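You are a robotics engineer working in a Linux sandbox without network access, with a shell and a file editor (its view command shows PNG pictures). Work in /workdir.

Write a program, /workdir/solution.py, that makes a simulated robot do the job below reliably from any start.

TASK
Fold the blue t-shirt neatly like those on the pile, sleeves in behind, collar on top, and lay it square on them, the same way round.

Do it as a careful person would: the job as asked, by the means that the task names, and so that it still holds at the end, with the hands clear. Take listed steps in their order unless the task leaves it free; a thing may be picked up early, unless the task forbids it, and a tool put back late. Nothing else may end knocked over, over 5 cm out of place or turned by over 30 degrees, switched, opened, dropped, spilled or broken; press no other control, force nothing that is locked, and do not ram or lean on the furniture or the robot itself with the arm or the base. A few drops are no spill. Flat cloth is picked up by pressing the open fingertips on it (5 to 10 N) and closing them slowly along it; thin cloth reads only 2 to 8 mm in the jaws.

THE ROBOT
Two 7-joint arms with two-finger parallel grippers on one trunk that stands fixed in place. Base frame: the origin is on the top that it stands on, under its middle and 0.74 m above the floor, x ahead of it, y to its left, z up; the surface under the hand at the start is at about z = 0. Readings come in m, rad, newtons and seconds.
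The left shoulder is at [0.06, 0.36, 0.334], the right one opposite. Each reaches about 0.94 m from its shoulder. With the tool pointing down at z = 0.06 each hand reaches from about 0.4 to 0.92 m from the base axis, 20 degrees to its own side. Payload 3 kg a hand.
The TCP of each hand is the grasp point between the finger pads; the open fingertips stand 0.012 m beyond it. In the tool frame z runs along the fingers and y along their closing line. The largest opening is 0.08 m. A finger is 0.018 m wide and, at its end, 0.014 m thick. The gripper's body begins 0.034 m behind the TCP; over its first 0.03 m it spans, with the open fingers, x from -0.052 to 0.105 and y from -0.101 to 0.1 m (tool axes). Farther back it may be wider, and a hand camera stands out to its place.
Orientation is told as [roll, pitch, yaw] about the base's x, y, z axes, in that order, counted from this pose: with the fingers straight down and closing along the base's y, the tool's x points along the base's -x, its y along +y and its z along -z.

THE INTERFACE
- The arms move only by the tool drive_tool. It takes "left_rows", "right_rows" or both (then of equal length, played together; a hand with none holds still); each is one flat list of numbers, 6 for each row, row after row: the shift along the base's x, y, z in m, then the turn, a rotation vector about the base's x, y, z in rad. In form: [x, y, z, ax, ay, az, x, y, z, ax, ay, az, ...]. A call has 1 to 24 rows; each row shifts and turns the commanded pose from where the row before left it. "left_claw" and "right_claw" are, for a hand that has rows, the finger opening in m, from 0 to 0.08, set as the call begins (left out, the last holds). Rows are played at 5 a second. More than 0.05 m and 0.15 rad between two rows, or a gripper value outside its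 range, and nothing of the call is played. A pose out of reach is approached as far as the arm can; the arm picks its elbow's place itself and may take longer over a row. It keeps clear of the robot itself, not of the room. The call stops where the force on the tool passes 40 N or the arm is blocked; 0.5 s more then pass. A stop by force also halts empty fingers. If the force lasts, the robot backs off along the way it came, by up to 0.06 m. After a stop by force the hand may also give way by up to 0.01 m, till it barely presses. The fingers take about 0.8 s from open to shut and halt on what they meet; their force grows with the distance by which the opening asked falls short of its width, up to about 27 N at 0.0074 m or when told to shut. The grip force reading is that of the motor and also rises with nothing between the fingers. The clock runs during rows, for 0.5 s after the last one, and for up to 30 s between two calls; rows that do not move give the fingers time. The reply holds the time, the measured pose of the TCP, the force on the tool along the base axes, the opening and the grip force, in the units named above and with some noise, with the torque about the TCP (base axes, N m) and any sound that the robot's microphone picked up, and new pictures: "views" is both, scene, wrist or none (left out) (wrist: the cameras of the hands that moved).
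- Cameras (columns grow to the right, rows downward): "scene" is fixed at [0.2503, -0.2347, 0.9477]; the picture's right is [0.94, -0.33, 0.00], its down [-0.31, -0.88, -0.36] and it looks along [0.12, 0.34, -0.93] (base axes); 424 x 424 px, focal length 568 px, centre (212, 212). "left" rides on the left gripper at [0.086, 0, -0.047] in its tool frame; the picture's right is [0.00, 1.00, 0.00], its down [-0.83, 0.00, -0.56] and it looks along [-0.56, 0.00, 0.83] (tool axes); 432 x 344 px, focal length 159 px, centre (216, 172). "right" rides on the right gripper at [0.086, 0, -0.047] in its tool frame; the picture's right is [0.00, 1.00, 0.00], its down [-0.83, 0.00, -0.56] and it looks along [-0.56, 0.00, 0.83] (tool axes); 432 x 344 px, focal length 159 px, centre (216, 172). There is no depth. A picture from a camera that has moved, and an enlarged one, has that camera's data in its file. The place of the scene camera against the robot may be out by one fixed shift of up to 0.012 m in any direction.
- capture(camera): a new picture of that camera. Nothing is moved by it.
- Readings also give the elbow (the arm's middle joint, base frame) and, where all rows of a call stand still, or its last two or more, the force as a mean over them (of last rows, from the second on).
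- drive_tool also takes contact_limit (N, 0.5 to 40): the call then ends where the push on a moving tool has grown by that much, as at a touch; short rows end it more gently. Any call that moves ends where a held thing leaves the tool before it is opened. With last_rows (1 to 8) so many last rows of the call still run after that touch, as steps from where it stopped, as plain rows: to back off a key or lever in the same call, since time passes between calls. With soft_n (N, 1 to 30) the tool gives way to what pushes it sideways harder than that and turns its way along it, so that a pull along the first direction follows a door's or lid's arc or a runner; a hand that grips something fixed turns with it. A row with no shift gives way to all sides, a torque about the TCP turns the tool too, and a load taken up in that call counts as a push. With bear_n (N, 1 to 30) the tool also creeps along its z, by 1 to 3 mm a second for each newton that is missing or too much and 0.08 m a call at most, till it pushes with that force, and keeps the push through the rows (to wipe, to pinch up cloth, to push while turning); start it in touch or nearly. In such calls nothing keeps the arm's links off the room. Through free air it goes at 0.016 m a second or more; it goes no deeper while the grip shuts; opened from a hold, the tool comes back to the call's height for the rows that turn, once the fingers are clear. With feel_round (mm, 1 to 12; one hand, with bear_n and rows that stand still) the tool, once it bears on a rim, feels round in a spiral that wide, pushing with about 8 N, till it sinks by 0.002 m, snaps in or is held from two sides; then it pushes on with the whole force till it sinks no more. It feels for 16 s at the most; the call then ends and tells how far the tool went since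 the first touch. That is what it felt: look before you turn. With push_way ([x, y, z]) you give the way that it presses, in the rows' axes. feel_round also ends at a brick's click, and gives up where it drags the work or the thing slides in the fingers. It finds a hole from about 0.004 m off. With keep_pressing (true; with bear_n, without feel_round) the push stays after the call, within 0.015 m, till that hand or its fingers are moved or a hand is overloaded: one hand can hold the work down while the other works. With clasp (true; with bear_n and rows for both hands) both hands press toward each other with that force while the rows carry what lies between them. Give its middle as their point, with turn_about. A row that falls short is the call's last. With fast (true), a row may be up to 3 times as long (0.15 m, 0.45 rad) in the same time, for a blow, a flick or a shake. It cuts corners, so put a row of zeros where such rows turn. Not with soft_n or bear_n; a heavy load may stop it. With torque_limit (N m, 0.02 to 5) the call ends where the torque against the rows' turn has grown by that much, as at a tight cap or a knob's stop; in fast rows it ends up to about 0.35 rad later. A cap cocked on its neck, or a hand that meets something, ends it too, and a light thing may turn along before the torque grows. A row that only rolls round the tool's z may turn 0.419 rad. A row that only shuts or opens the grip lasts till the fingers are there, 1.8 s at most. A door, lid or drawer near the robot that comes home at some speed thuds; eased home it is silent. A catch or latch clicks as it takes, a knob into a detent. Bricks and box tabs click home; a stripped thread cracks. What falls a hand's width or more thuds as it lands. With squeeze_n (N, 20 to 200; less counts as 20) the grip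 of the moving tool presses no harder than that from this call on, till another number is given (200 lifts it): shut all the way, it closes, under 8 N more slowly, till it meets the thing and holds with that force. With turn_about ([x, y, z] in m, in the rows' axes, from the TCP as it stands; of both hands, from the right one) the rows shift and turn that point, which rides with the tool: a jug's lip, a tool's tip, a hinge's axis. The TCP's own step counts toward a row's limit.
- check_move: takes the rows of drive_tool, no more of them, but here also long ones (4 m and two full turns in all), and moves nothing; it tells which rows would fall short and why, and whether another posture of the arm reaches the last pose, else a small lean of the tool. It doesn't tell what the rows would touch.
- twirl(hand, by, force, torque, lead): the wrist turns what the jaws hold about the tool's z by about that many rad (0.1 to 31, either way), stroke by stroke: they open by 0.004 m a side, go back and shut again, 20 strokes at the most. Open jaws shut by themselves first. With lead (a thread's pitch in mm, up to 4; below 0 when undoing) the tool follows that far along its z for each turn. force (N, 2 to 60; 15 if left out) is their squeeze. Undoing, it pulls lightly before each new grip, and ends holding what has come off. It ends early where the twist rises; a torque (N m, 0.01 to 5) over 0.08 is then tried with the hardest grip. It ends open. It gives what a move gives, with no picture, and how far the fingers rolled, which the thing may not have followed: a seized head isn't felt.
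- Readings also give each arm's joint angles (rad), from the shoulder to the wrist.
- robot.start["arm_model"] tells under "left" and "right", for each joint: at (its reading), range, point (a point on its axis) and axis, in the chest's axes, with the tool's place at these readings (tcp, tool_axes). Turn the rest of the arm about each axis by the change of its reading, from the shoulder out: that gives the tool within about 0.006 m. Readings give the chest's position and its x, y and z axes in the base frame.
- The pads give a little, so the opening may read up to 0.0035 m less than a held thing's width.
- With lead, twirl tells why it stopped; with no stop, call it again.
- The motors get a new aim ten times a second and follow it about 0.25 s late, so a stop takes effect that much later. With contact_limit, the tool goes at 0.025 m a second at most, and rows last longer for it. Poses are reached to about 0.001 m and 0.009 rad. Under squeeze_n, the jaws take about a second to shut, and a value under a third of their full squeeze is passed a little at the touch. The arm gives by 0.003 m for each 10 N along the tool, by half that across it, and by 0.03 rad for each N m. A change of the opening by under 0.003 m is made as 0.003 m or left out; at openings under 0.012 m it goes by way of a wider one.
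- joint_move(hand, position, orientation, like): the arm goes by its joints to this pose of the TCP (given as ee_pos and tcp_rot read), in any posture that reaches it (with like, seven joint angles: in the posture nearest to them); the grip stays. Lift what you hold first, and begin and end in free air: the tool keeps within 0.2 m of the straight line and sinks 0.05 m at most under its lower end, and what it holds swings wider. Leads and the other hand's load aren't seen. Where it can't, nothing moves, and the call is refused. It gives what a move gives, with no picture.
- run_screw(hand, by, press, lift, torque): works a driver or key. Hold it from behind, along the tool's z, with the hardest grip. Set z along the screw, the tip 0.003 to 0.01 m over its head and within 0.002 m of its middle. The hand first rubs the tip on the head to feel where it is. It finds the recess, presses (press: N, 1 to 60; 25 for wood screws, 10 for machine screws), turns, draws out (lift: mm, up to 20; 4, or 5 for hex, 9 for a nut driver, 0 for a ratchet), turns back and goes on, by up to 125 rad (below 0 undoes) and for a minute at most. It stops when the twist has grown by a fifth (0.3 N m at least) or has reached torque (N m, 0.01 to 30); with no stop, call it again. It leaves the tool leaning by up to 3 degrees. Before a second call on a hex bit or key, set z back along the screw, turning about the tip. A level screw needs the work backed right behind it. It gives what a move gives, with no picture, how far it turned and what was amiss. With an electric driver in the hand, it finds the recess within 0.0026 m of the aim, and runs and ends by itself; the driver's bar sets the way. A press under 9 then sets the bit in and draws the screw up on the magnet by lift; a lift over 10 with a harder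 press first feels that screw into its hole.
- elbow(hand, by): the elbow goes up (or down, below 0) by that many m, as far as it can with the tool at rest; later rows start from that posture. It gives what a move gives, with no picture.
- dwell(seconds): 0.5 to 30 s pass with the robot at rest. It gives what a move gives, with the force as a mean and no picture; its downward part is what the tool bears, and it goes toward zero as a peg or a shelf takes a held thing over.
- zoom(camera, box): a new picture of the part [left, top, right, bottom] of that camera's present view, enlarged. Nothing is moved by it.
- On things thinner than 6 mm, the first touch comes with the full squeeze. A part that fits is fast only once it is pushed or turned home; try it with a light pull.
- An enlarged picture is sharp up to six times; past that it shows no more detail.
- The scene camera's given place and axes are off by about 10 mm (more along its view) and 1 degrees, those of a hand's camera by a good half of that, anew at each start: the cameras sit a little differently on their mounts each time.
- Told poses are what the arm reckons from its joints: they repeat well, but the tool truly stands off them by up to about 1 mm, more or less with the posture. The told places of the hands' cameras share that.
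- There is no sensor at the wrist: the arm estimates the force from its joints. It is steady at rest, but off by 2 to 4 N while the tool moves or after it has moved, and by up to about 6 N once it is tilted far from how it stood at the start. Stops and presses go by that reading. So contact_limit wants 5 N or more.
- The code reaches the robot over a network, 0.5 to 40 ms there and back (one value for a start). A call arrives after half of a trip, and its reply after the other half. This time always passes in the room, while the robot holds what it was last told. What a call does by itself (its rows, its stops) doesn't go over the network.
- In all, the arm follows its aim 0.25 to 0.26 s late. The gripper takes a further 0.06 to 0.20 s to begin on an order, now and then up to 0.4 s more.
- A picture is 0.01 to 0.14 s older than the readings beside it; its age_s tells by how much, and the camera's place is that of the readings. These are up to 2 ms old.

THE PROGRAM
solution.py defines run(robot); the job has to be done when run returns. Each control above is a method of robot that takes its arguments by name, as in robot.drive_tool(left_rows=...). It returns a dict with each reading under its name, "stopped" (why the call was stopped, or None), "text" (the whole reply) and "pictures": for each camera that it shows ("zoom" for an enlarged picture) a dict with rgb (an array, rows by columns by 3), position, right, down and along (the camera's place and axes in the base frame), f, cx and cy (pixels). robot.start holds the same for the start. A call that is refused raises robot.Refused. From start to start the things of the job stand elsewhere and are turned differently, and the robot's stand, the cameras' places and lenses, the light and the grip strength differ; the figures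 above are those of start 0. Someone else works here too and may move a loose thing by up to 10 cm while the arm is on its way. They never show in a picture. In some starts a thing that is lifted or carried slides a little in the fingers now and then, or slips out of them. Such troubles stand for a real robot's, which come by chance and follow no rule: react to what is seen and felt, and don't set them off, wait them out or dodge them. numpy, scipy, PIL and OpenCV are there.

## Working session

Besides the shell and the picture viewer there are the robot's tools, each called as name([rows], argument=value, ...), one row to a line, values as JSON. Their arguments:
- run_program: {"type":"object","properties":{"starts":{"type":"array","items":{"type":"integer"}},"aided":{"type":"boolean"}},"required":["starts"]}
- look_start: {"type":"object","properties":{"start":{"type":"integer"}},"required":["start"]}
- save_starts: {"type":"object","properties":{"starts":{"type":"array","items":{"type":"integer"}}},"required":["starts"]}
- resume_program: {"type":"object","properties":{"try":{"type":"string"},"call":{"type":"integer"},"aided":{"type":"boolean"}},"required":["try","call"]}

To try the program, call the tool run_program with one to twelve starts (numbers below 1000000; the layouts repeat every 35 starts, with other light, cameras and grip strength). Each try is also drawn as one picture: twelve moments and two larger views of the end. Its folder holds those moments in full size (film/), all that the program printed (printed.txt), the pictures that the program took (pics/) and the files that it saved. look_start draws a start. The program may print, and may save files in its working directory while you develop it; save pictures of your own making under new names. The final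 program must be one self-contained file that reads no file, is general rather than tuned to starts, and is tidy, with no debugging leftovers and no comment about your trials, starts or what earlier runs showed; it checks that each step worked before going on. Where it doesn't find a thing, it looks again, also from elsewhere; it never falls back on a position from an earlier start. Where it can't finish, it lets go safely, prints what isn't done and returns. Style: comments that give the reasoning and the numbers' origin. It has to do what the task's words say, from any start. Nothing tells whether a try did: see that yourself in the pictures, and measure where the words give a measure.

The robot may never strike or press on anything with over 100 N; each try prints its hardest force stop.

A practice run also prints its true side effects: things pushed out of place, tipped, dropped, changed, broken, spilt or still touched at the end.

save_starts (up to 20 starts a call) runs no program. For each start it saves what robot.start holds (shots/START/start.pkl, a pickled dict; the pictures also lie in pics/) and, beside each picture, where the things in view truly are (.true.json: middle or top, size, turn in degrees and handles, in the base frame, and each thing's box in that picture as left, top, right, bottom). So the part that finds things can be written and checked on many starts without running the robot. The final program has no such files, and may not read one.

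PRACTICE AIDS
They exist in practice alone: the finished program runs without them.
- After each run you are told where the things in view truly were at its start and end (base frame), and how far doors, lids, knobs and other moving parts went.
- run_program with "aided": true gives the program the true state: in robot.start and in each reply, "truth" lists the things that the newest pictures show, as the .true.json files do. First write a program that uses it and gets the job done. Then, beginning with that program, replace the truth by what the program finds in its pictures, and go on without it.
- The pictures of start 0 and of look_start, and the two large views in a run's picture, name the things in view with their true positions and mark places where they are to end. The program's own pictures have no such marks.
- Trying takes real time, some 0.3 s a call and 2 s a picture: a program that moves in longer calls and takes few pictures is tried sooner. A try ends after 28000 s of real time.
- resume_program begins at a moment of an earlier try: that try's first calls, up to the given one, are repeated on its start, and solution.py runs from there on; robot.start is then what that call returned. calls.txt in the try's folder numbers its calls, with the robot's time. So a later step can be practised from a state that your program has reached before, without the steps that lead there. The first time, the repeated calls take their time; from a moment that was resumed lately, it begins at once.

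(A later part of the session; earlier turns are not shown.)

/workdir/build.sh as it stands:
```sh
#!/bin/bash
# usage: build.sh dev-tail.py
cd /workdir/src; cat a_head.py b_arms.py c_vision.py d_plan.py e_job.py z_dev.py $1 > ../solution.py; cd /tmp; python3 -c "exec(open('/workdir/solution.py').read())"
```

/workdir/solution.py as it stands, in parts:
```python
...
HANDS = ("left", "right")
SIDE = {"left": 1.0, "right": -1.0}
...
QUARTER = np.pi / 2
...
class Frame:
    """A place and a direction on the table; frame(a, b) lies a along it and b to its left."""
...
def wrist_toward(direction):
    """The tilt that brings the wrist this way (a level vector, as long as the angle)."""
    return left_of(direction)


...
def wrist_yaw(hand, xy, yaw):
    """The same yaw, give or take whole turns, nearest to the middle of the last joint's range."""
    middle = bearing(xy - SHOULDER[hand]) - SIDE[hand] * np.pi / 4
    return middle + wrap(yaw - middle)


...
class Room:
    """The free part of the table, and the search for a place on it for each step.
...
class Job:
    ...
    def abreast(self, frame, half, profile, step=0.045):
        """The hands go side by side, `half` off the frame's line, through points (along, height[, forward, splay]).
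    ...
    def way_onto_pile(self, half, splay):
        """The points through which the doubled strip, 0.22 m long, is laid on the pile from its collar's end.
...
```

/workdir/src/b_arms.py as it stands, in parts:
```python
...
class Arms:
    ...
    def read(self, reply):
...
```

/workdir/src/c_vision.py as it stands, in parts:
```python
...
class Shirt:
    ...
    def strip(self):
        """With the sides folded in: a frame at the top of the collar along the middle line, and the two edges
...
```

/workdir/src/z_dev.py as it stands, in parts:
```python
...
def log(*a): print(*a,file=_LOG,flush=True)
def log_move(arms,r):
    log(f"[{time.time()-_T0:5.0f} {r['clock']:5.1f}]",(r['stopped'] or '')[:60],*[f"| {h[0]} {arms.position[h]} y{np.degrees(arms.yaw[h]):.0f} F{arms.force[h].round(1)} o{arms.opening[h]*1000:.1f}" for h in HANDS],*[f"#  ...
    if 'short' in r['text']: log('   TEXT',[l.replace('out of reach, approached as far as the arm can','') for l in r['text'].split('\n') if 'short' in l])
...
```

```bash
        """Takes the hem by its corners and draws the shirt out away from the robot, which turns it over."""
        arms = self.arms
        corners = shirt.near_hem()
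        hem = Frame(corners["right"], bearing(corners["left"] - corners["right"]) - QUARTER)
        # Cloth above the line between the hands flops over, so the jaws close along the corners' diagonals,
        # as near to the edge as they still catch both layers.
        places = {h: corners[h] + 0.007 * hem.along - 0.012 * SIDE[h] * hem.across for h in HANDS}
        yaws = {h: wrist_yaw(h, places[h], hem.angle - SIDE[h] * QUARTER / 2) for h in HANDS}
        frame = self.room.for_laying_flat()
        log("hem", hem, distance(corners["left"], corners["right"]), "flat", frame)  # dev
        self.pinch(shirt, places, yaws, 0.033)
        half = HALF_WIDTH - 0.005
        self.lift(0.05, half - arms.half_span(), 0.02 * hem.along)
        self.lift(0.2, 0.0, 0.08 * hem.along)
        snap(self, "lift")  # dev
        log("pull", arms.pull().round(1))  # dev
        # A corner that was tucked in makes the hem shorter, and a hem that is pulled hard rolls up:
        # the hands give way, by 1.2 mm each for a newton, till some 2.5 N are left.
        half -= 0.0012 * np.clip(arms.pull() - 2.5, 0.0, 8.0)
        # From 0.5 m the shirt hangs free. At the end the fingers point back, along the cloth, and lay the hem flat.
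        self.abreast(frame, half, [(0.05, 0.5), (-0.035, 0.48), (-0.02, 0.43),
                                   (LENGTH - 0.105, 0.09, 0.275), (LENGTH - 0.04, 0.03, 0.55)])
        self.let_go(0.035 * frame.along)
        return frame(0.2)

    def draw_in(self, hem):
        """The right hand pulls the shoulder till this point of the hem is on free table. Returns the line to it."""
        arms = self.arms
        shoulder = arms.position["right"][:2]
        drawn = self.room.for_drawing_in(shoulder, hem)
        line = Frame(drawn, bearing(hem - drawn))
        raised = way(at(shoulder + 0.3 * (drawn - shoulder), max(arms.position["right"][2], 0.035)), tilt=(0.0, 0.0))
        arms.go({"right": [raised, way(at(drawn, 0.045), wrist_yaw("right", drawn, line.angle))]},
                step=0.03, within=0.06)
        return line

    def take_hem(self, line, flap, inset, least):
        """The left hand looks at the hem and pinches it, `flap` from its right corner and `inset` from its edge."""
        arms = self.arms
        for draws_left in (2, 1, 0):
            self.check_hold(["right"])
            shirt = self.look_at(line(0.33), 0.19, 0.42)
            _S["tag"] = _save("flat2", _S["look"])  # dev
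            if not shirt:
                raise Trouble("the hem does not show")
            place = shirt.hem_point(line, flap)(-inset)
            log("span", round(distance(place, arms.position["right"][:2]), 3), "flap", flap, "off", self.room.off_pile(place).round(3), self.room.table.beyond(place).round(3))  # dev
            if self.room.is_free(place) or not draws_left:
                break
            line = self.draw_in(place)
        places = {"left": self.room.clear(place), "right": arms.position["right"][:2]}
        self.pinch(shirt, {"left": places["left"]}, yaws_for(places), 0.05, low=0.0135)
        if arms.opening["left"] < least:
            raise Trouble("only one layer of the hem is caught")
        arms.go({"left": [way(at(places["left"], 0.05))]})
        self.check_hold()

    def take_fold_line(self, shirt):
        """The right hand pinches the shoulder and draws the shirt in, then the left one pinches the hem.

        Tells how long the cloth is between them."""
        arms = self.arms
        shoulder, down = shirt.shoulder_point()
        places = {"right": shoulder, "left": shoulder + (LENGTH - down - 0.03) * shirt.chest.along}
        # At a second go the right side may be folded in already; then its edge is the fold line.
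        folded = self.done[self.fold_sides] and shirt.chest.local(shirt.corner(shirt.chest, 1, -1))[1] > -0.11
        flap = 0.008 if folded else HALF_WIDTH - FOLD + 0.005
        arms.travel("left", PARK["left"])
        self.pinch(shirt, {"right": shoulder}, yaws_for(places), 0.04)
        line = self.draw_in(places["left"])
        # Front and back may end 2 cm apart, and both must be in the jaws: then these read over 2.6 mm.
        for inset, least in ((0.035, 0.0026), (0.05, 0.0026), (0.06, 0.0)):
            with suppress(Trouble):
                self.take_hem(Frame(arms.position["right"][:2], line.angle), flap, inset, least)
                return LENGTH - down - inset
            log("TROUBLE hem")  # dev
            arms.set_jaws(0.05, ["left"])
            arms.go({"left": [way(at(arms.position["left"][:2], 0.3))]}, within=0.1)
        raise Trouble("the hem could not be pinched")

    def fold_sides(self, shirt):
        """Hangs the shirt from the line of its right fold, so that the right side drops behind. Laid down
        left edge first, out and back again, it comes to lie on both its sides."""
        arms = self.arms
        frame = self.room.for_strip()
        span = self.take_fold_line(shirt)
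        apart = unit(arms.span())
        self.lift(0.15, 0.003, 0.03 * (apart + left_of(apart)))
        # The sweep ends on the right fold. The left sleeve's tip hangs 0.32 m below the hands; it touches near there
        # and is drawn out till the left fold's line is on the table, a strip's width from the end.
        sweep = Frame(frame(0.2 - span / 2, -FOLD), frame.angle - QUARTER)
        width = 0.175
        self.abreast(sweep, arms.half_span(), [(0.16 - width, 0.38)])
        self.stretch(span + 0.01, 6.0)
        log("strip at", frame, "half", round(arms.half_span(), 3))  # dev
        snap(self, "hang")  # dev
        out = [(0.15 - width, 0.33), (-0.023 - width, width - 0.002)]
        # The way back is low, so that the right side, which hangs down, touches early and trails under the shirt.
        back = [(0.025 - width, 0.115, 0.15), (-0.11, 0.065, 0.4), (-0.07, 0.045, 0.4), (0.0, 0.033, 0.3)]
        self.abreast(sweep, arms.half_span(), out + back, step=0.035)
        self.let_go(0.015 * sweep.along, 0.025)
        return frame.origin

    def way_onto_pile(self, half, splay):
        """The points through which the doubled strip, 0.22 m long, is laid on the pile from its collar's end.

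        While it hangs, the hands roll outward as far as the arms have room for: that turns the folded-in sides
        toward the middle and keeps the sleeves from swinging out."""
        arms, pile = self.arms, self.room.pile
        for roll in (0.7, 0.52, splay):
            descent = [(-0.12, PILE_TOP + 0.25, 0.0, roll), (-0.12, PILE_TOP + 0.215, 0.0, roll),
                       (-0.045, PILE_TOP + 0.155, 0.0, roll)]
            pairs = [{h: self.beside(h, pile, half, *point) for h in HANDS} for point in descent]
            for pair in pairs:
                lean_together(pair)
            if "would meet" not in arms.foresee({h: [pair[h] for pair in pairs] for h in HANDS}):
                break
        log("roll", roll)  # dev
        # The fold reaches 0.026 m past the TCP, to the pile's end. Where the right arm is too short for that,
        # the hands stay upright and let go from higher up.
        for height, tilt in [(0.03, 0.4)] + [(h, 0.0) for h in np.arange(0.03, 0.1, 0.01)]:
            along, z = PILE_SIZE[0] / 2 - 0.026 - 0.6 * (height - 0.03), PILE_TOP + height
            last = self.beside("right", pile, half, along, z, tilt, splay)
            if "stretched" not in arms.foresee({"right": [last]}):
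                break
        # The cloth leaves the hand at the fingertips, 0.013 m past the TCP, and at full stretch these point ahead.
        along -= 0.013 * orientation("right", last).apply(-UP)[:2] @ pile.along
        log("last", along, z, tilt)  # dev
        return descent + [(along - 0.035, z + 0.03, tilt / 2, splay), (along, z, tilt, splay)]

    def stack(self, shirt):
        """Hangs the strip from its middle, so that the lower half drops behind, and lays it onto the pile."""
        pile = self.room.pile
        strip, _ = shirt.strip()
        log("strip", strip, "print", strip.local(shirt.chest.origin), "pile", pile)  # dev
        # Each hand pinches in the middle of a folded-in side, and wide enough to catch that too. So close together,
        # the grippers must splay. The collar's half is a little the longer one, so that it covers the hem.
        half, splay = 0.048, 0.33
        places = {h: strip(PILE_SIZE[0] - 0.003, s * (half - 0.001)) for h, s in SIDE.items()}
        self.pinch(shirt, places, yaws_for(places), 0.06, splay=splay)
        self.lift(0.08)
        self.lift(PILE_TOP + 0.27, 0.001)
        self.abreast(pile, half, [(-0.12, PILE_TOP + 0.26, 0.0, splay)], step=0.04)
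        half += 0.002
        profile = self.way_onto_pile(half, splay)
        self.abreast(pile, half, profile[:1], step=0.03)
        snap(self, "hang")  # dev
        self.abreast(pile, half, profile[1:], step=0.03)
        with suppress(Trouble):
            self.let_go(0.02 * pile.along)
        return None

    # ------------------------------------------------------------ deciding

    def next_step(self, shirt):
        if shirt.is_laid_out():
            return self.stack if shirt.is_strip() or self.done[self.fold_sides] >= 2 else self.fold_sides
        return self.lay_flat if shirt.near_hem() else self.spread

    def flaws(self):
        """What is amiss with the shirt on the pile. The print of a folded one lies 0.01 m past its middle."""
        pile = self.room.pile
        view = self.look_at_pile(PILE_TOP + 0.012)
        found = blobs(opened(view.cloth & (self.room.off_pile(GRID) < 0.1), 0.003), 0.02)
        top = Shirt(view, found[0]) if found else None
        if not top or not top.chest:
            return ["its front does not show on the pile"]
        out = (np.abs(pile.local(top.border)) - PILE_SIZE / 2).max()
        along, across = pile.local(top.chest.origin)
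        log("end out", out.round(3), "print", round(along, 3), round(across, 3), np.degrees(top.chest.angle - pile.angle).round())  # dev
        checks = ((out > 0.018, f"it sticks out over the pile by {out:.3f} m"),     # 0.015 m and the blurred rim
                  (max(abs(along - 0.01), abs(across)) > 0.025, "it lies off the pile's middle"),
                  (abs(wrap(top.chest.angle - pile.angle)) > 0.2, "it lies askew"))
        return [flaw for amiss, flaw in checks if amiss]

    def do(self):
        """Looks at the shirt and takes it one step further, till it lies on the pile. Tells what is amiss then."""
        shirt = self.shirt_in(self.survey())
        place = shirt.middle if shirt else None
        for _ in range(ROUNDS):
            shirt = self.find_shirt(place)
            if not shirt:
                return ["the shirt was not found"]
            step = self.next_step(shirt)
            stage(step.__name__)  # dev
            try:
                place = step(shirt)
                self.done[step] += 1
            except (Trouble, self.robot.Refused) as trouble:
                print(f"{step.__name__}: {trouble}; looking again")
                log("TROUBLE", trouble); snap(self, "trouble")  # dev
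                self.put_down()
                place = shirt.middle
            if place is None:
                return self.flaws()
            # The pile is loose too: it may have been moved meanwhile.
            self.room.pile = find_pile(self.look_at_pile(PILE_TOP), self.room.table) or self.room.pile
        return ["the shirt is not folded"]


def run(robot):
    job = Job(robot)
    try:
        amiss = job.do()
    except (Trouble, robot.Refused) as trouble:
        amiss = [str(trouble)]
        with suppress(robot.Refused):
            job.put_down()
    last_look(job)  # dev
    with suppress(Trouble, robot.Refused):
        for hand in ("right", "left"):
            job.arms.travel(hand, PARK[hand])
    print("Not done: " + "; ".join(amiss) if amiss else "The shirt lies folded on the pile.")
E
cat >> src/z_dev.py <<'E'
Frame.__repr__=lambda self:f"({self.origin[0]:.3f}, {self.origin[1]:.3f}) at {np.degrees(self.angle):.0f} deg"
E
echo "SNAPS={'3laid','4hang'}" > src/x15.py
cat > final.sh <<'E'
#!/bin/bash
cd /workdir/src; cat a_head.py b_arms.py c_vision.py d_plan.py e_job.py | grep -v '# dev$' > ../solution.py; cd /tmp; python3 -c "exec(open('/workdir/solution.py').read())"; awk 'length>120{print FILENAME": "FNR": "length}' /workdir/solution.py; python3 -m pyflakes /workdir/solution.py 2>/dev/null
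E
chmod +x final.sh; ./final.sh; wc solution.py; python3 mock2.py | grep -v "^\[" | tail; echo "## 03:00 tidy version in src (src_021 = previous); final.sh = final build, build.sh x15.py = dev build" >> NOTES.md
```

```text
 1161  7771 61567 solution.py
The shirt lies folded on the pile.
3.207886219024658 86.50000000000007 2
Not done: it sticks out over the pile by 0.033 m; it lies off the pile's middle; it lies askew
3.1389269828796387 86.30000000000005 2
```

run_program(starts=[2125,2126,2130,2132,2133,2134,2105,2106,2109,2114,2108,2111])

```text
start 2125: the program ran to its end; ended at 171 s after 117 calls; force stops 0; side effects: none; picture: runs/022_start2125/film.png
truly, at the start (base frame, m): blue t-shirt middle [0.338, 0.008, 0.035], its own corners (two of the hem, then the upper outer ends) [[0.413, -0.003, 0.002], [0.345, 0.002, 0.001], [0.297, 0.107, 0.001], [0.386, -0.081, 0.001]], the middle of its top edge [0.252, 0.041, 0.002], 21% lying open; folded blue t-shirt middle [0.377, 0.465, 0.037], turned 93.0 degrees; t-shirt board middle [0.37, 0.468, 0.003], turned 92.0 degrees
truly, at the end (base frame, m): blue t-shirt middle [0.379, 0.466, 0.064], its own corners (two of the hem, then the upper outer ends) [[0.296, 0.435, 0.057], [0.299, 0.521, 0.054], [0.349, 0.479, 0.062], [0.301, 0.494, 0.067]], the middle of its top edge [0.277, 0.475, 0.049], 27% lying open; folded blue t-shirt middle [0.377, 0.465, 0.037], turned 93.0 degrees; t-shirt board middle [0.37, 0.468, 0.003], turned 92.0 degrees
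The shirt lies folded on the pile.

start 2126: the program ran to its end; ended at 176 s after 117 calls; force stops 0; side effects: none; picture: runs/022_start2126/film.png
truly, at the start (base frame, m): blue t-shirt middle [0.403, 0.012, 0.035], its own corners (two of the hem, then the upper outer ends) [[0.478, 0.019, 0.002], [0.411, 0.008, 0.001], [0.34, 0.098, 0.001], [0.47, -0.063, 0.001]], the middle of its top edge [0.312, 0.024, 0.002], 21% lying open; folded blue t-shirt middle [0.383, 0.373, 0.037], turned 80.0 degrees; t-shirt board middle [0.377, 0.378, 0.003], turned 79.0 degrees
truly, at the end (base frame, m): blue t-shirt middle [0.39, 0.376, 0.066], its own corners (two of the hem, then the upper outer ends) [[0.319, 0.376, 0.06], [0.325, 0.432, 0.057], [0.336, 0.352, 0.058], [0.345, 0.439, 0.069]], the middle of its top edge [0.285, 0.401, 0.059], 25% lying open; folded blue t-shirt middle [0.383, 0.373, 0.037], turned 80.0 degrees; folded blue t-shirt middle [0.374, 0.388, 0.016], turned 77.0 degrees; t-shirt board middle [0.377, 0.378, 0.003], turned 79.0 degrees
The shirt lies folded on the pile.

start 2130: the program ran to its end; ended at 178 s after 117 calls; force stops 0; side effects: none; picture: runs/022_start2130/film.png
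truly, at the start (base frame, m): blue t-shirt middle [0.417, -0.017, 0.035], its own corners (two of the hem, then the upper outer ends) [[0.492, -0.009, 0.002], [0.425, -0.021, 0.001], [0.352, 0.068, 0.001], [0.486, -0.091, 0.001]], the middle of its top edge [0.326, -0.006, 0.002], 21% lying open; folded blue t-shirt middle [0.443, 0.275, 0.037], turned 87.0 degrees; folded blue t-shirt middle [0.433, 0.287, 0.016], turned 84.0 degrees; t-shirt board middle [0.436, 0.279, 0.003], turned 85.0 degrees
truly, at the end (base frame, m): blue t-shirt middle [0.447, 0.276, 0.063], its own corners (two of the hem, then the upper outer ends) [[0.367, 0.266, 0.058], [0.376, 0.272, 0.064], [0.408, 0.238, 0.065], [0.395, 0.341, 0.06]], the middle of its top edge [0.335, 0.294, 0.049], 25% lying open; folded blue t-shirt middle [0.443, 0.275, 0.037], turned 87.0 degrees; folded blue t-shirt middle [0.433, 0.287, 0.016], turned 84.0 degrees; t-shirt board middle [0.436, 0.279, 0.003], turned 85.0 degrees
The shirt lies folded on the pile.

start 2132: the program ran to its end; ended at 180 s after 117 calls; force stops 0; side effects: none; picture: runs/022_start2132/film.png
truly, at the start (base frame, m): blue t-shirt middle [0.385, 0.039, 0.035], its own corners (two of the hem, then the upper outer ends) [[0.459, 0.023, 0.002], [0.391, 0.032, 0.001], [0.349, 0.139, 0.001], [0.428, -0.053, 0.001]], the middle of its top edge [0.301, 0.077, 0.002], 21% lying open; folded blue t-shirt middle [0.41, 0.375, 0.037], turned 66.0 degrees; folded blue t-shirt middle [0.405, 0.382, 0.016], turned 63.0 degrees; t-shirt board middle [0.405, 0.381, 0.003], turned 64.0 degrees
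truly, at the end (base frame, m): blue t-shirt middle [0.411, 0.375, 0.062], its own corners (two of the hem, then the upper outer ends) [[0.34, 0.389, 0.059], [0.336, 0.425, 0.068], [0.366, 0.357, 0.064], [0.373, 0.454, 0.07]], the middle of its top edge [0.317, 0.43, 0.054], 26% lying open; folded blue t-shirt middle [0.41, 0.375, 0.037], turned 65.0 degrees; t-shirt board middle [0.405, 0.381, 0.003], turned 64.0 degrees
The shirt lies folded on the pile.

start 2133: the program ran to its end; ended at 188 s after 117 calls; force stops 0; side effects: none; picture: runs/022_start2133/film.png
truly, at the start (base frame, m): blue t-shirt middle [0.413, 0.045, 0.035], its own corners (two of the hem, then the upper outer ends) [[0.488, 0.039, 0.002], [0.419, 0.039, 0.001], [0.364, 0.14, 0.001], [0.467, -0.041, 0.001]], the middle of its top edge [0.325, 0.071, 0.002], 21% lying open; folded blue t-shirt middle [0.426, 0.366, 0.037], turned 59.0 degrees; t-shirt board middle [0.422, 0.372, 0.003], turned 58.0 degrees
truly, at the end (base frame, m): blue t-shirt middle [0.428, 0.361, 0.064], its own corners (two of the hem, then the upper outer ends) [[0.361, 0.381, 0.071], [0.377, 0.44, 0.051], [0.373, 0.354, 0.073], [0.424, 0.435, 0.07]], the middle of its top edge [0.337, 0.412, 0.052], 26% lying open; folded blue t-shirt middle [0.426, 0.366, 0.037], turned 59.0 degrees; folded blue t-shirt middle [0.423, 0.373, 0.016], turned 56.0 degrees; t-shirt board middle [0.422, 0.372, 0.003], turned 58.0 degrees
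The shirt lies folded on the pile.

start 2134: the program ran to its end; ended at 176 s after 117 calls; force stops 0; side effects: none; picture: runs/022_start2134/film.png
truly, at the start (base frame, m): blue t-shirt middle [0.4, 0.01, 0.035], its own corners (two of the hem, then the upper outer ends) [[0.473, -0.008, 0.002], [0.405, 0.004, 0.001], [0.369, 0.112, 0.001], [0.439, -0.083, 0.001]], the middle of its top edge [0.318, 0.052, 0.002], 21% lying open; folded blue t-shirt middle [0.387, 0.375, 0.037], turned 85.0 degrees; folded blue t-shirt middle [0.378, 0.388, 0.016], turned 83.0 degrees; t-shirt board middle [0.381, 0.379, 0.003], turned 84.0 degrees
truly, at the end (base frame, m): blue t-shirt middle [0.396, 0.376, 0.066], its own corners (two of the hem, then the upper outer ends) [[0.326, 0.334, 0.062], [0.329, 0.426, 0.06], [0.342, 0.388, 0.062], [0.355, 0.433, 0.076]], the middle of its top edge [0.284, 0.385, 0.063], 26% lying open; folded blue t-shirt middle [0.387, 0.375, 0.037], turned 85.0 degrees; t-shirt board middle [0.381, 0.379, 0.003], turned 84.0 degrees
The shirt lies folded on the pile.

start 2105: the program ran to its end; ended at 178 s after 117 calls; force stops 0; side effects: none; picture: runs/022_start2105/film.png
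truly, at the start (base frame, m): blue t-shirt middle [0.341, 0.055, 0.035], its own corners (two of the hem, then the upper outer ends) [[0.411, 0.028, 0.002], [0.346, 0.048, 0.001], [0.323, 0.161, 0.001], [0.368, -0.042, 0.001]], the middle of its top edge [0.265, 0.107, 0.002], 21% lying open; folded blue t-shirt middle [0.473, 0.316, 0.037], turned 91.0 degrees; t-shirt board middle [0.466, 0.319, 0.003], turned 90.0 degrees
truly, at the end (base frame, m): blue t-shirt middle [0.482, 0.318, 0.066], its own corners (two of the hem, then the upper outer ends) [[0.391, 0.283, 0.059], [0.411, 0.353, 0.051], [0.449, 0.311, 0.066], [0.453, 0.377, 0.069]], the middle of its top edge [0.388, 0.326, 0.052], 24% lying open; folded blue t-shirt middle [0.473, 0.316, 0.037], turned 91.0 degrees; folded blue t-shirt middle [0.462, 0.324, 0.016], turned 88.0 degrees; t-shirt board middle [0.466, 0.319, 0.003], turned 90.0 degrees
The shirt lies folded on the pile.

start 2106: the program ran to its end; ended at 224 s after 147 calls; force stops 0; side effects: none; picture: runs/022_start2106/film.png
truly, at the start (base frame, m): blue t-shirt middle [0.368, -0.027, 0.035], its own corners (two of the hem, then the upper outer ends) [[0.442, -0.013, 0.002], [0.377, -0.031, 0.001], [0.296, 0.052, 0.001], [0.443, -0.095, 0.001]], the middle of its top edge [0.276, -0.024, 0.002], 21% lying open; folded blue t-shirt middle [0.381, 0.334, 0.037], turned 80.0 degrees; folded blue t-shirt middle [0.373, 0.348, 0.016], turned 78.0 degrees; t-shirt board middle [0.375, 0.338, 0.003], turned 79.0 degrees
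truly, at the end (base frame, m): blue t-shirt middle [0.39, 0.333, 0.066], its own corners (two of the hem, then the upper outer ends) [[0.307, 0.289, 0.055], [0.32, 0.393, 0.06], [0.358, 0.326, 0.071], [0.355, 0.4, 0.07]], the middle of its top edge [0.287, 0.346, 0.049], 26% lying open; folded blue t-shirt middle [0.381, 0.334, 0.037], turned 80.0 degrees; folded blue t-shirt middle [0.373, 0.348, 0.016], turned 78.0 degrees; t-shirt board middle [0.375, 0.338, 0.003], turned 79.0 degrees
The shirt lies folded on the pile.

start 2109: the program ran to its end; ended at 185 s after 117 calls; force stops 0; side effects: none; picture: runs/022_start2109/film.png
truly, at the start (base frame, m): blue t-shirt middle [0.359, 0.08, 0.035], its own corners (two of the hem, then the upper outer ends) [[0.433, 0.064, 0.002], [0.365, 0.074, 0.001], [0.325, 0.182, 0.001], [0.4, -0.012, 0.001]], the middle of its top edge [0.276, 0.12, 0.002], 21% lying open; folded blue t-shirt middle [0.351, 0.39, 0.037], turned 96.0 degrees; folded blue t-shirt middle [0.338, 0.393, 0.016], turned 94.0 degrees; t-shirt board middle [0.344, 0.393, 0.003], turned 95.0 degrees
truly, at the end (base frame, m): blue t-shirt middle [0.355, 0.392, 0.065], its own corners (two of the hem, then the upper outer ends) [[0.273, 0.358, 0.059], [0.268, 0.411, 0.067], [0.314, 0.362, 0.07], [0.296, 0.438, 0.071]], the middle of its top edge [0.25, 0.401, 0.057], 25% lying open; folded blue t-shirt middle [0.351, 0.39, 0.037], turned 96.0 degrees; folded blue t-shirt middle [0.338, 0.393, 0.016], turned 94.0 degrees; t-shirt board middle [0.344, 0.393, 0.003], turned 95.0 degrees
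The shirt lies folded on the pile.

start 2114: the program ran to its end; ended at 373 s after 247 calls; force stops 0; side effects: none; picture: runs/022_start2114/film.png
truly, at the start (base frame, m): blue t-shirt middle [0.27, -0.035, 0.035], its own corners (two of the hem, then the upper outer ends) [[0.345, -0.04, 0.002], [0.276, -0.041, 0.001], [0.22, 0.059, 0.001], [0.325, -0.12, 0.001]], the middle of its top edge [0.181, -0.009, 0.002], 21% lying open; folded blue t-shirt middle [0.384, 0.397, 0.037], turned 86.0 degrees; folded blue t-shirt middle [0.374, 0.409, 0.016], turned 84.0 degrees; t-shirt board middle [0.377, 0.401, 0.003], turned 85.0 degrees
truly, at the end (base frame, m): blue t-shirt middle [0.442, 0.003, 0.012], its own corners (two of the hem, then the upper outer ends) [[0.297, 0.079, 0.011], [0.534, 0.212, 0.006], [0.315, 0.022, 0.009], [0.517, -0.22, 0.014]], the middle of its top edge [0.502, -0.139, 0.012], 40% lying open; folded blue t-shirt middle [0.384, 0.397, 0.037], turned 86.0 degrees; folded blue t-shirt middle [0.374, 0.409, 0.016], turned 84.0 degrees; t-shirt board middle [0.377, 0.401, 0.003], turned 85.0 degrees
stack: stopped in row 1 (left hand): the arm was blocked (arm near the other arm); the commanded pose is now the measured one; looking again
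Not done: the shirt is not folded

start 2108: the program ran to its end; ended at 177 s after 117 calls; force stops 0; side effects: none; picture: runs/022_start2108/film.png
truly, at the start (base frame, m): blue t-shirt middle [0.223, 0.094, 0.035], its own corners (two of the hem, then the upper outer ends) [[0.283, 0.049, 0.002], [0.226, 0.086, 0.001], [0.235, 0.2, 0.001], [0.222, -0.007, 0.001]], the middle of its top edge [0.164, 0.165, 0.002], 21% lying open; folded blue t-shirt middle [0.541, 0.245, 0.037], turned 69.0 degrees; folded blue t-shirt middle [0.535, 0.257, 0.016], turned 67.0 degrees; t-shirt board middle [0.536, 0.25, 0.003], turned 68.0 degrees
truly, at the end (base frame, m): blue t-shirt middle [0.542, 0.247, 0.064], its own corners (two of the hem, then the upper outer ends) [[0.473, 0.234, 0.056], [0.487, 0.305, 0.05], [0.473, 0.243, 0.056], [0.523, 0.329, 0.069]], the middle of its top edge [0.434, 0.284, 0.048], 28% lying open; folded blue t-shirt middle [0.541, 0.245, 0.037], turned 69.0 degrees; folded blue t-shirt middle [0.535, 0.257, 0.016], turned 67.0 degrees; t-shirt board middle [0.536, 0.25, 0.003], turned 68.0 degrees
The shirt lies folded on the pile.

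start 2111: the program ran to its end; ended at 185 s after 117 calls; force stops 0; side effects: none; picture: runs/022_start2111/film.png
truly, at the start (base frame, m): blue t-shirt middle [0.26, 0.076, 0.035], its own corners (two of the hem, then the upper outer ends) [[0.314, 0.023, 0.002], [0.261, 0.068, 0.001], [0.284, 0.18, 0.001], [0.247, -0.024, 0.001]], the middle of its top edge [0.209, 0.153, 0.002], 21% lying open; folded blue t-shirt middle [0.518, 0.234, 0.037], turned 26.0 degrees; folded blue t-shirt middle [0.519, 0.244, 0.016], turned 24.0 degrees; t-shirt board middle [0.518, 0.241, 0.003], turned 25.0 degrees
truly, at the end (base frame, m): blue t-shirt middle [0.525, 0.233, 0.063], its own corners (two of the hem, then the upper outer ends) [[0.463, 0.295, 0.054], [0.512, 0.311, 0.054], [0.487, 0.28, 0.068], [0.566, 0.3, 0.07]], the middle of its top edge [0.478, 0.331, 0.056], 26% lying open; folded blue t-shirt middle [0.518, 0.234, 0.037], turned 26.0 degrees; folded blue t-shirt middle [0.519, 0.244, 0.016], turned 24.0 degrees; t-shirt board middle [0.518, 0.241, 0.003], turned 25.0 degrees
The shirt lies folded on the pile.
```

```bash
cd /workdir; ls runs/022_start2114; ls runs/022_start2114/pics | grep png | tr '\n' ' '; sed -n 1,3p runs/022_start2114/calls.txt | cut -c1-300;  grep -n "check_move\|stopped" runs/022_start2114/calls.txt | cut -c1-200 | head; sed -n 92,116p runs/022_start2114/calls.txt | cut -c1-200
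```

```text
calls.txt
film
film.png
pics
printed.txt
solution.py
000_left.png 000_right.png 000_scene.png 006_left.png 009_zoom.png 013_zoom.png 016_zoom.png 020_zoom.png 023_zoom.png 027_zoom.png 029_left.png 030_right.png 048_zoom.png 051_zoom.png 054_left.png 055_right.png 072_zoom.png 076_zoom.png 081_right.png 089_zoom.png 091_left.png 110_zoom.png 114_zoom.png 116_left.png 117_right.png 146_zoom.png 150_zoom.png 152_left.png 153_right.png 171_zoom.png 174_zoom.png 176_left.png 177_right.png 193_zoom.png 197_zoom.png 199_left.png 200_right.png 216_zoom.png 219_zoom.png 221_left.png 222_right.png 237_zoom.png 241_zoom.png 243_left.png 244_right.png 259_zoom.png 262_zoom.png 264_left.png 265_right.png 280_zoom.png 1 2.9 s joint_move
2 3.8 s drive_tool
3 6.1 s joint_move
104:104 163.6 s check_move
105:105 163.6 s check_move
106:106 163.6 s check_move
107:107 163.6 s check_move
92 141.4 s drive_tool
93 141.4 s zoom
94 144.9 s drive_tool
95 144.9 s capture
96 145.1 s capture
97 149.3 s drive_tool
98 154.8 s drive_tool
99 155.7 s drive_tool
100 159.1 s drive_tool
101 162.1 s drive_tool
102 162.8 s drive_tool
103 163.5 s drive_tool
104 163.6 s check_move
105 163.6 s check_move
106 163.6 s check_move
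107 163.6 s check_move
108 164.4 s drive_tool
109 165.3 s drive_tool
110 166.0 s drive_tool
111 166.7 s drive_tool
112 167.4 s drive_tool
113 172.4 s drive_tool
114 173.8 s drive_tool
115 179.3 s drive_tool
116 180.8 s drive_tool
```

View /workdir/runs/022_start2114/film.png

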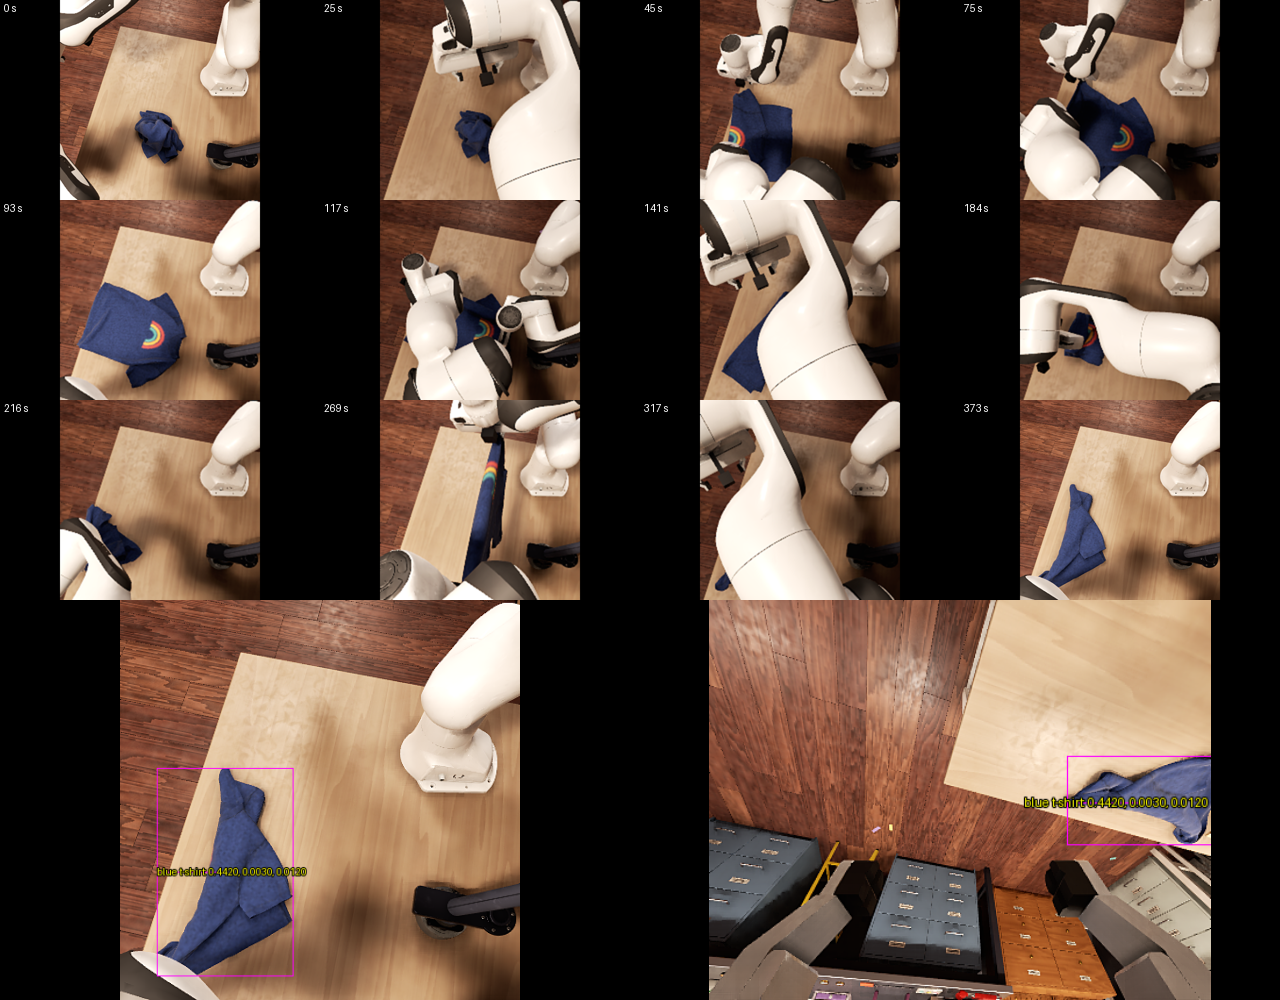

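```bash
cd /workdir; cp solution.py final_022.py; cat > src/r1.py <<'E'
SNAPS=set()
def run(robot):
    j=Job(robot); a=j.arms
    P=Frame((.380,.397),np.radians(-4)); j.room=Room(None,P)
    for h in HANDS:
        a.yaw[h]=wrist_yaw(h,a.position[h][:2],P.angle-SIDE[h]*QUARTER); a.tilt[h]=wrist_toward(SIDE[h]*.33*P.across)
    log_move(a,dict(robot.start,stopped=None,text=''))
    log(robot.start['left_elbow'],robot.start['right_elbow'],robot.start['left_tcp_rot'],robot.start['right_tcp_rot'])
    f=a.foresee
    def fs(p):
        t=f(p); log(t); return t
    a.foresee=fs
    prof=j.way_onto_pile(.05,.33)
    try:
        j.abreast(P,.05,prof[:1],step=.03); j.abreast(P,.05,prof[1:],step=.03)
    except Trouble as t: log('TROUBLE',t)
E
./build.sh r1.py; grep -A12 "^strip (" runs/018_start1414/log.txt | cut -c1-330
```

```text
strip (0.293, -0.203) at 66 deg print [0.125 0.001] edges [-0.074  0.075] [-0.078  0.076] [-0.076  0.077] [-0.079  0.079] [-0.082  0.08 ] [-0.084  0.087] pile (0.379, 0.397) at -3 deg
[  871 138.6]  | l [0.342 0.023 0.07 ] y-23 F[-1.6 -0.4 -1.7] o60.0 | r [ 0.427 -0.015  0.07 ] y156 F[-1.7 -0.4  0.6] o60.0 # [-1.6 -0.3  2.6  2.7 -0.  -0.2  0.6] s-0.07 # [ 0.4  0.4  0.3  2.3  0.3  0.6 -2.3] s-0.05
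[  885 140.4]  | l [0.342 0.022 0.019] y-23 F[0.2 0.6 4.2] o60.0 | r [ 0.427 -0.015  0.019] y156 F[-2.1  0.9  5.9] o60.0 # [-1.8 -0.5  2.7  2.7 -0.1 -0.3  0.7] s-0.08 # [ 0.4  0.6  0.3  2.2  0.2  0.5 -2.3] s-0.06
[  967 145.9]  | l [0.342 0.022 0.019] y-23 F[ 0.5 -0.5  5.9] o7.5 | r [ 0.428 -0.014  0.019] y156 F[0.1 1.4 7.2] o6.6 # [-1.8 -0.5  2.7  2.7 -0.1 -0.3  0.7] s-0.08 # [ 0.4  0.6  0.3  2.2  0.2  0.5 -2.3] s-0.06
[  980 146.8]  | l [0.341 0.023 0.077] y-23 F[-0.5 -1.9 -1.1] o7.3 | r [ 0.427 -0.015  0.078] y156 F[-1.   0.6 -0.9] o6.5 # [-1.6 -0.3  2.5  2.7 -0.  -0.1  0.6] s-0.07 # [ 0.3  0.4  0.3  2.3  0.2  0.7 -2.3] s-0.06
[ 1015 149.1]  | l [0.339 0.023 0.318] y-23 F[-0.2 -2.  -2.3] o7.3 | r [ 0.427 -0.016  0.318] y156 F[-0.3  0.9  0.9] o6.5 # [ 0.2 -0.6  0.7  2.7  0.3  0.7  0.3] s-0.12 # [ 0.3 -0.   0.4  2.1  0.3  1.2 -2.2] s-0.00
[ 1073 152.9]  | l [0.262 0.454 0.298] y-93 F[ 1.6 -2.4 -0.4] o7.0 | r [0.259 0.354 0.297] y87 F[-0.5  2.6 -0.1] o6.0 # [ 0.1 -1.  -0.8  2.8 -0.1  1.5 -2. ] s0.17 # [ 1.1  0.4  0.2  1.8  0.3  0.3 -0.5] s-0.02
last (0.093, 0.078, 0.4, 0.33)
[ 1136 156.4]  | l [0.475 0.442 0.078] y-93 F[-0.4 -2.   0.6] o7.0 | r [0.468 0.342 0.078] y87 F[-2.1  1.9  2. ] o6.1 # [ 0.7  0.6 -1.   2.3  0.8  1.1 -2.5] s-0.12 # [ 0.8  1.1  0.3  1.1  0.4  0.7 -0.9] s-0.06
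[ 1170 158.7]  | l [0.475 0.442 0.078] y-93 F[ 0.7 -0.9  0.5] o30.1 | r [0.468 0.342 0.079] y87 F[-0.9  0.7 -0.4] o30.1 # [ 0.7  0.6 -1.   2.3  0.8  1.1 -2.5] s-0.12 # [ 0.8  1.1  0.3  1.1  0.4  0.7 -0.9] s-0.06
[ 1179 159.4]  | l [0.495 0.441 0.086] y-94 F[ 1.3 -1.4 -0.4] o30.1 | r [0.487 0.342 0.086] y87 F[-0.8  1.  -0.9] o30.1 # [ 0.7  0.6 -1.   2.3  0.8  1.1 -2.5] s-0.12 # [ 0.8  1.1  0.3  1.1  0.4  0.7 -0.9] s-0.06
[ 1185 160.8]  | l [0.502 0.52  0.25 ] y-93 F[ 1.   0.1 -1.3] o30.1 | r [0.481 0.262 0.25 ] y86 F[ 1.1  1.8 -1.2] o30.1 # [ 0.7  0.4 -1.2  2.   0.4  1.5 -2.3] s-0.10 # [ 0.7  0.7  0.3  1.3  0.4  1.1 -0.8] s-0.06
joint_move right
```

resume_program(try="022_start2114", call=103)

```text
start 2114: the program ran to its end; ended at 169 s after 11 calls; force stops 0; side effects: tee is still touched; picture: runs/023_start2114/film.png
truly, at the start (base frame, m): blue t-shirt middle [0.27, -0.035, 0.035], its own corners (two of the hem, then the upper outer ends) [[0.345, -0.04, 0.002], [0.276, -0.041, 0.001], [0.22, 0.059, 0.001], [0.325, -0.12, 0.001]], the middle of its top edge [0.181, -0.009, 0.002], 21% lying open; folded blue t-shirt middle [0.384, 0.397, 0.037], turned 86.0 degrees; folded blue t-shirt middle [0.374, 0.409, 0.016], turned 84.0 degrees; t-shirt board middle [0.377, 0.401, 0.003], turned 85.0 degrees
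truly, at the end (base frame, m): blue t-shirt middle [0.245, 0.387, 0.192], its own corners (two of the hem, then the upper outer ends) [[0.239, 0.354, 0.104], [0.24, 0.4, 0.069], [0.25, 0.383, 0.128], [0.212, 0.402, 0.142]], the middle of its top edge [0.201, 0.356, 0.106], 10% lying open; folded blue t-shirt middle [0.384, 0.397, 0.037], turned 86.0 degrees; folded blue t-shirt middle [0.374, 0.409, 0.016], turned 84.0 degrees; t-shirt board middle [0.377, 0.401, 0.003], turned 85.0 degrees
```

```bash
cd /workdir; cut -c1-600 runs/023_start2114/log.txt; for s in 1693 1728; do grep -A12 "^strip (" runs/021_start$s/log.txt | sed -n '6,12p' | cut -c1-330; done
```

```text
[  642 163.5]  | l [0.262 0.455 0.309] y-94 F[ 0.9 -1.2 -0.9] o6.3 | r [0.256 0.356 0.308] y86 F[-1.2  0.8  0.6] o5.3 # [ 2.1  0.5 -2.8  2.6  0.3  1.8 -2.5] s-0.08 # [ 0.9  0.5  0.4  1.6  0.4  0.8 -0.6] s-0.06
[0.0421, 0.2619, 0.6449] [0.174, -0.167, 0.5708] [-0.463, -0.653, -1.478] [0.438, -0.421, 1.406]
left hand would fall short: row 1 (row 1: the arm would meet the other arm; short by 0.007 m and 0.244 rad; another posture of the arm reaches the last pose)
right hand would fall short: row 1 (row 1: the arm would meet the other arm; short by 0.01 m and 0.471 rad; another posture of the arm reaches the last pose)
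left hand would fall short: row 1 (row 1: the arm would meet the other arm; short by 0.006 m and 0.157 rad; another posture of the arm reaches the last pose)
right hand would fall short: row 1 (row 1: the arm would meet the other arm; short by 0.01 m and 0.332 rad; another posture of the arm reaches the last pose)
left hand would fall short: row 2 (row 2: the arm would meet the other arm; short by 0.025 m and 0.017 rad; another posture of the arm reaches the last pose)
right hand would fall short: row 1 (row 1: the arm would meet the other arm; short by 0.01 m and 0.244 rad; another posture of the arm reaches the last pose)
roll 0.33
every row is in reach
last 0.09216429764531452 0.078 0.4
[  651 164.3]  | l [0.264 0.455 0.298] y-94 F[ 2.1 -0.4 -1.6] o6.3 | r [0.256 0.356 0.307] y86 F[-1.   1.8  0.9] o5.3 # [ 2.1  0.7 -2.7  2.7  0.4  1.7 -2.6] s-0.12 # [ 0.9  0.5  0.4  1.6  0.4  0.8 -0.6] s-0.06
   TEXT ['right hand : row 1 (row 1: the arm would meet the other arm; short by 0.01 m and 0.244 rad)']
[  656 165.2]  | l [0.263 0.455 0.297] y-94 F[ 0.4 -0.6 -2.6] o6.3 | r [0.256 0.356 0.308] y86 F[-1.2  1.7  0.7] o5.3 # [ 2.   0.6 -2.7  2.7  0.4  1.7 -2.6] s-0.10 # [ 0.9  0.5  0.4  1.6  0.4  0.8 -0.6] s-0.06
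   TEXT ['right hand : row 1 (row 1: the arm would meet the other arm; short by 0.009 m and 0.122 rad)']
[  661 165.9]  | l [0.264 0.455 0.298] y-94 F[ 1.7 -0.1 -2.3] o6.3 | r [0.256 0.355 0.308] y86 F[-1.   1.6  1. ] o5.3 # [ 2.1  0.5 -2.7  2.6  0.3  1.8 -2.5] s-0.08 # [ 0.9  0.5  0.4  1.6  0.4  0.8 -0.6] s-0.06
   TEXT ['right hand : row 1 (row 1: the arm would meet the other arm; short by 0.01 m and 0.0 rad)']
[  668 166.6]  | l [0.264 0.455 0.28 ] y-94 F[ 0.5 -1.8  2. ] o6.3 | r [0.256 0.356 0.306] y86 F[-0.9  3.2 -0.6] o5.3 # [ 2.1  0.7 -2.7  2.8  0.4  1.6 -2.6] s-0.11 # [ 0.9  0.5  0.4  1.6  0.4  0.8 -0.6] s-0.06
   TEXT ['right hand : row 1 (row 1: the arm would meet the other arm; short by 0.022 m and 0.244 rad)']
[  674 167.3]  | l [0.264 0.456 0.281] y-94 F[ 1.5 -2.7 -0.7] o6.3 | r [0.256 0.356 0.307] y86 F[-0.8  3.1 -0.9] o5.3 # [ 2.1  0.6 -2.7  2.7  0.4  1.7 -2.5] s-0.09 # [ 0.9  0.5  0.4  1.6  0.4  0.8 -0.6] s-0.06
   TEXT ['right hand : row 1 (row 1: the arm would meet the other arm; short by 0.021 m and 0.122 rad)']
[  680 168.1]  | l [0.264 0.455 0.281] y-94 F[-0.1 -2.5  0. ] o6.3 | r [0.256 0.356 0.307] y86 F[-1.   3.2 -0.3] o5.3 # [ 2.1  0.5 -2.7  2.6  0.3  1.7 -2.5] s-0.07 # [ 0.9  0.5  0.4  1.6  0.4  0.8 -0.6] s-0.06
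   TEXT ['right hand : row 1 (row 1: the arm would meet the other arm; short by 0.021 m and 0.0 rad)']
[  686 168.8]  | l [0.263 0.454 0.264] y-94 F[ 2.4 -5.7  2. ] o6.3 | r [0.256 0.356 0.305] y86 F[-0.9  6.1 -3.6] o5.3 # [ 2.   0.4 -2.7  2.7  0.3  1.7 -2.5] s-0.07 # [ 0.9  0.5  0.4  1.6  0.4  0.8 -0.5] s-0.06
   TEXT ['right hand : row 1 (row 1: the arm would meet the other arm; short by 0.044 m and 0.017 rad)']
TROUBLE a hand fell short by 0.042 m
[ 1031 154.8]  | l [ 0.341 -0.045  0.319] y-5 F[ 0.7 -1.1 -3. ] o6.6 | r [ 0.436 -0.052  0.318] y175 F[-0.8  0.4 -0.1] o6.7 # [ 1.7 -0.3 -0.6  2.4 -0.6  0.9  1.3] s0.05 # [ 0.2 -0.   0.4  2.1  0.2  1.3 -2.5] s-0.00
[ 1086 159.6]  | l [0.183 0.322 0.307] y-73 F[ 0.4 -1.8 -0.2] o6.3 | r [0.212 0.23  0.307] y106 F[-1.3  0.9  2.5] o6.5 # [ 0.5 -0.9 -0.8  2.9  0.1  1.9 -1. ] s0.11 # [ 0.6  0.5  0.5  1.6  0.7  1.6 -0.9] s-0.11
roll 0.7 left hand would fall short: row 1, 2 (row 1: the arm would meet the robot's body; short by 0.002 m and 0.192 rad; another posture of the arm reaches the last pose)
roll 0.52 every row is in reach
[ 1097 160.7]  | l [0.184 0.323 0.298] y-74 F[-1.5 -2.7 -0.2] o6.1 | r [0.212 0.227 0.298] y107 F[-2.3  2.2  4.2] o6.5 # [ 0.3 -1.  -0.9  3.   0.2  1.8 -1.3] s0.06 # [ 0.6  0.4  0.5  1.8  0.8  1.4 -1.1] s-0.10
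last (np.float64(0.09297006665984497), 0.078, 0.4, 0.33) -0.38231281998807576
[ 1154 164.9]  | l [0.389 0.384 0.078] y-74 F[-1.6 -0.3 -0.6] o6.1 | r [0.417 0.288 0.079] y106 F[-1.8  1.   0.8] o6.3 # [ 0.1  0.1 -0.2  2.7  0.6  0.8 -2. ] s0.00 # [ 0.8  1.   0.2  1.2  0.4  1.1 -1.1] s-0.06
[ 1078 156.7]  | l [ 0.347 -0.048  0.318] y-5 F[-0.5 -1.6 -1.4] o5.2 | r [ 0.443 -0.056  0.318] y175 F[-0.6  0.7 -2.7] o6.8 # [ 1.5 -0.2 -0.5  2.4 -0.5  0.8  1.3] s0.04 # [ 0.2 -0.   0.4  2.1  0.2  1.3 -2.5] s-0.00
[ 1142 162.1]  | l [0.185 0.323 0.308] y-74 F[ 2.2 -2.4  0.1] o5.0 | r [0.211 0.231 0.309] y106 F[ 2.1 -5.2 -2.7] o6.6 # [ 0.6 -0.9 -0.8  2.9  0.1  1.9 -1. ] s0.12 # [ 0.6  0.5  0.5  1.6  0.7  1.5 -0.9] s-0.11
roll 0.7 left hand would fall short: row 1, 2 (row 1: the arm would meet the robot's body; short by 0.002 m and 0.175 rad; another posture of the arm reaches the last pose)
roll 0.52 every row is in reach
[ 1176 165.1]  | l [0.185 0.324 0.298] y-74 F[ 1.7 -2.8 -0.5] o5.0 | r [0.212 0.229 0.297] y106 F[ 1.1 -3.3  1.1] o6.6 # [-0.4 -0.7 -0.1  2.9  0.4  2.  -1.9] s-0.07 # [ 0.6  0.4  0.5  1.8  0.8  1.4 -1.1] s-0.10
last (np.float64(0.09297006665984497), 0.078, 0.4, 0.33) -0.3823128199880758
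[ 1215 168.3]  | l [0.389 0.384 0.078] y-74 F[ 0.2 -3.   1.2] o4.8 | r [0.416 0.287 0.078] y106 F[-1.7 -2.4  1.9] o6.4 # [-0.2  0.1  0.   2.7  0.5  0.8 -1.9] s0.02 # [ 0.8  1.   0.2  1.2  0.3  1.1 -1.1] s-0.06
```

```bash
cd /workdir; cat > t37.py <<'E'
import re,glob,sys,numpy as np
for run in sys.argv[1].split(','):
  for d in sorted(glob.glob(f'runs/{run}_start*')):
    T=open(d+'/log.txt').read()
    if 'STAGE stack' not in T: continue
    pre,post=T.split('STAGE stack')[:2]
    L=[pre.strip().split('\n')[-1]]+[l for l in post.split('joint_move')[0].split('\n') if l.startswith('[')]
    J=[re.findall(r'# \[([^\]]*)\] s(\S+)',l) for l in L]
    f=lambda j:'%4.1f %4.1f %4.1f s%5s'%(*np.array(j[0].split(),float)[:3],j[1])
    print(d[5:8],d.split('start')[1],'%2d'%(int(d.split('start')[1])%35),*[f(J[k][0]) for k in(0,1,5,6)],'||',f(J[6][1]),sep=' | ')
E
python3 t37.py 017,018,019,021
```

```text
Traceback (most recent call last):
  File "/workdir/t37.py", line 10, in <module>
    print(d[5:8],d.split('start')[1],'%2d'%(int(d.split('start')[1])%35),*[f(J[k][0]) for k in(0,1,5,6)],'||',f(J[6][1]),sep=' | ')
                                                                             ~^^^
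IndexError: list index out of range
```

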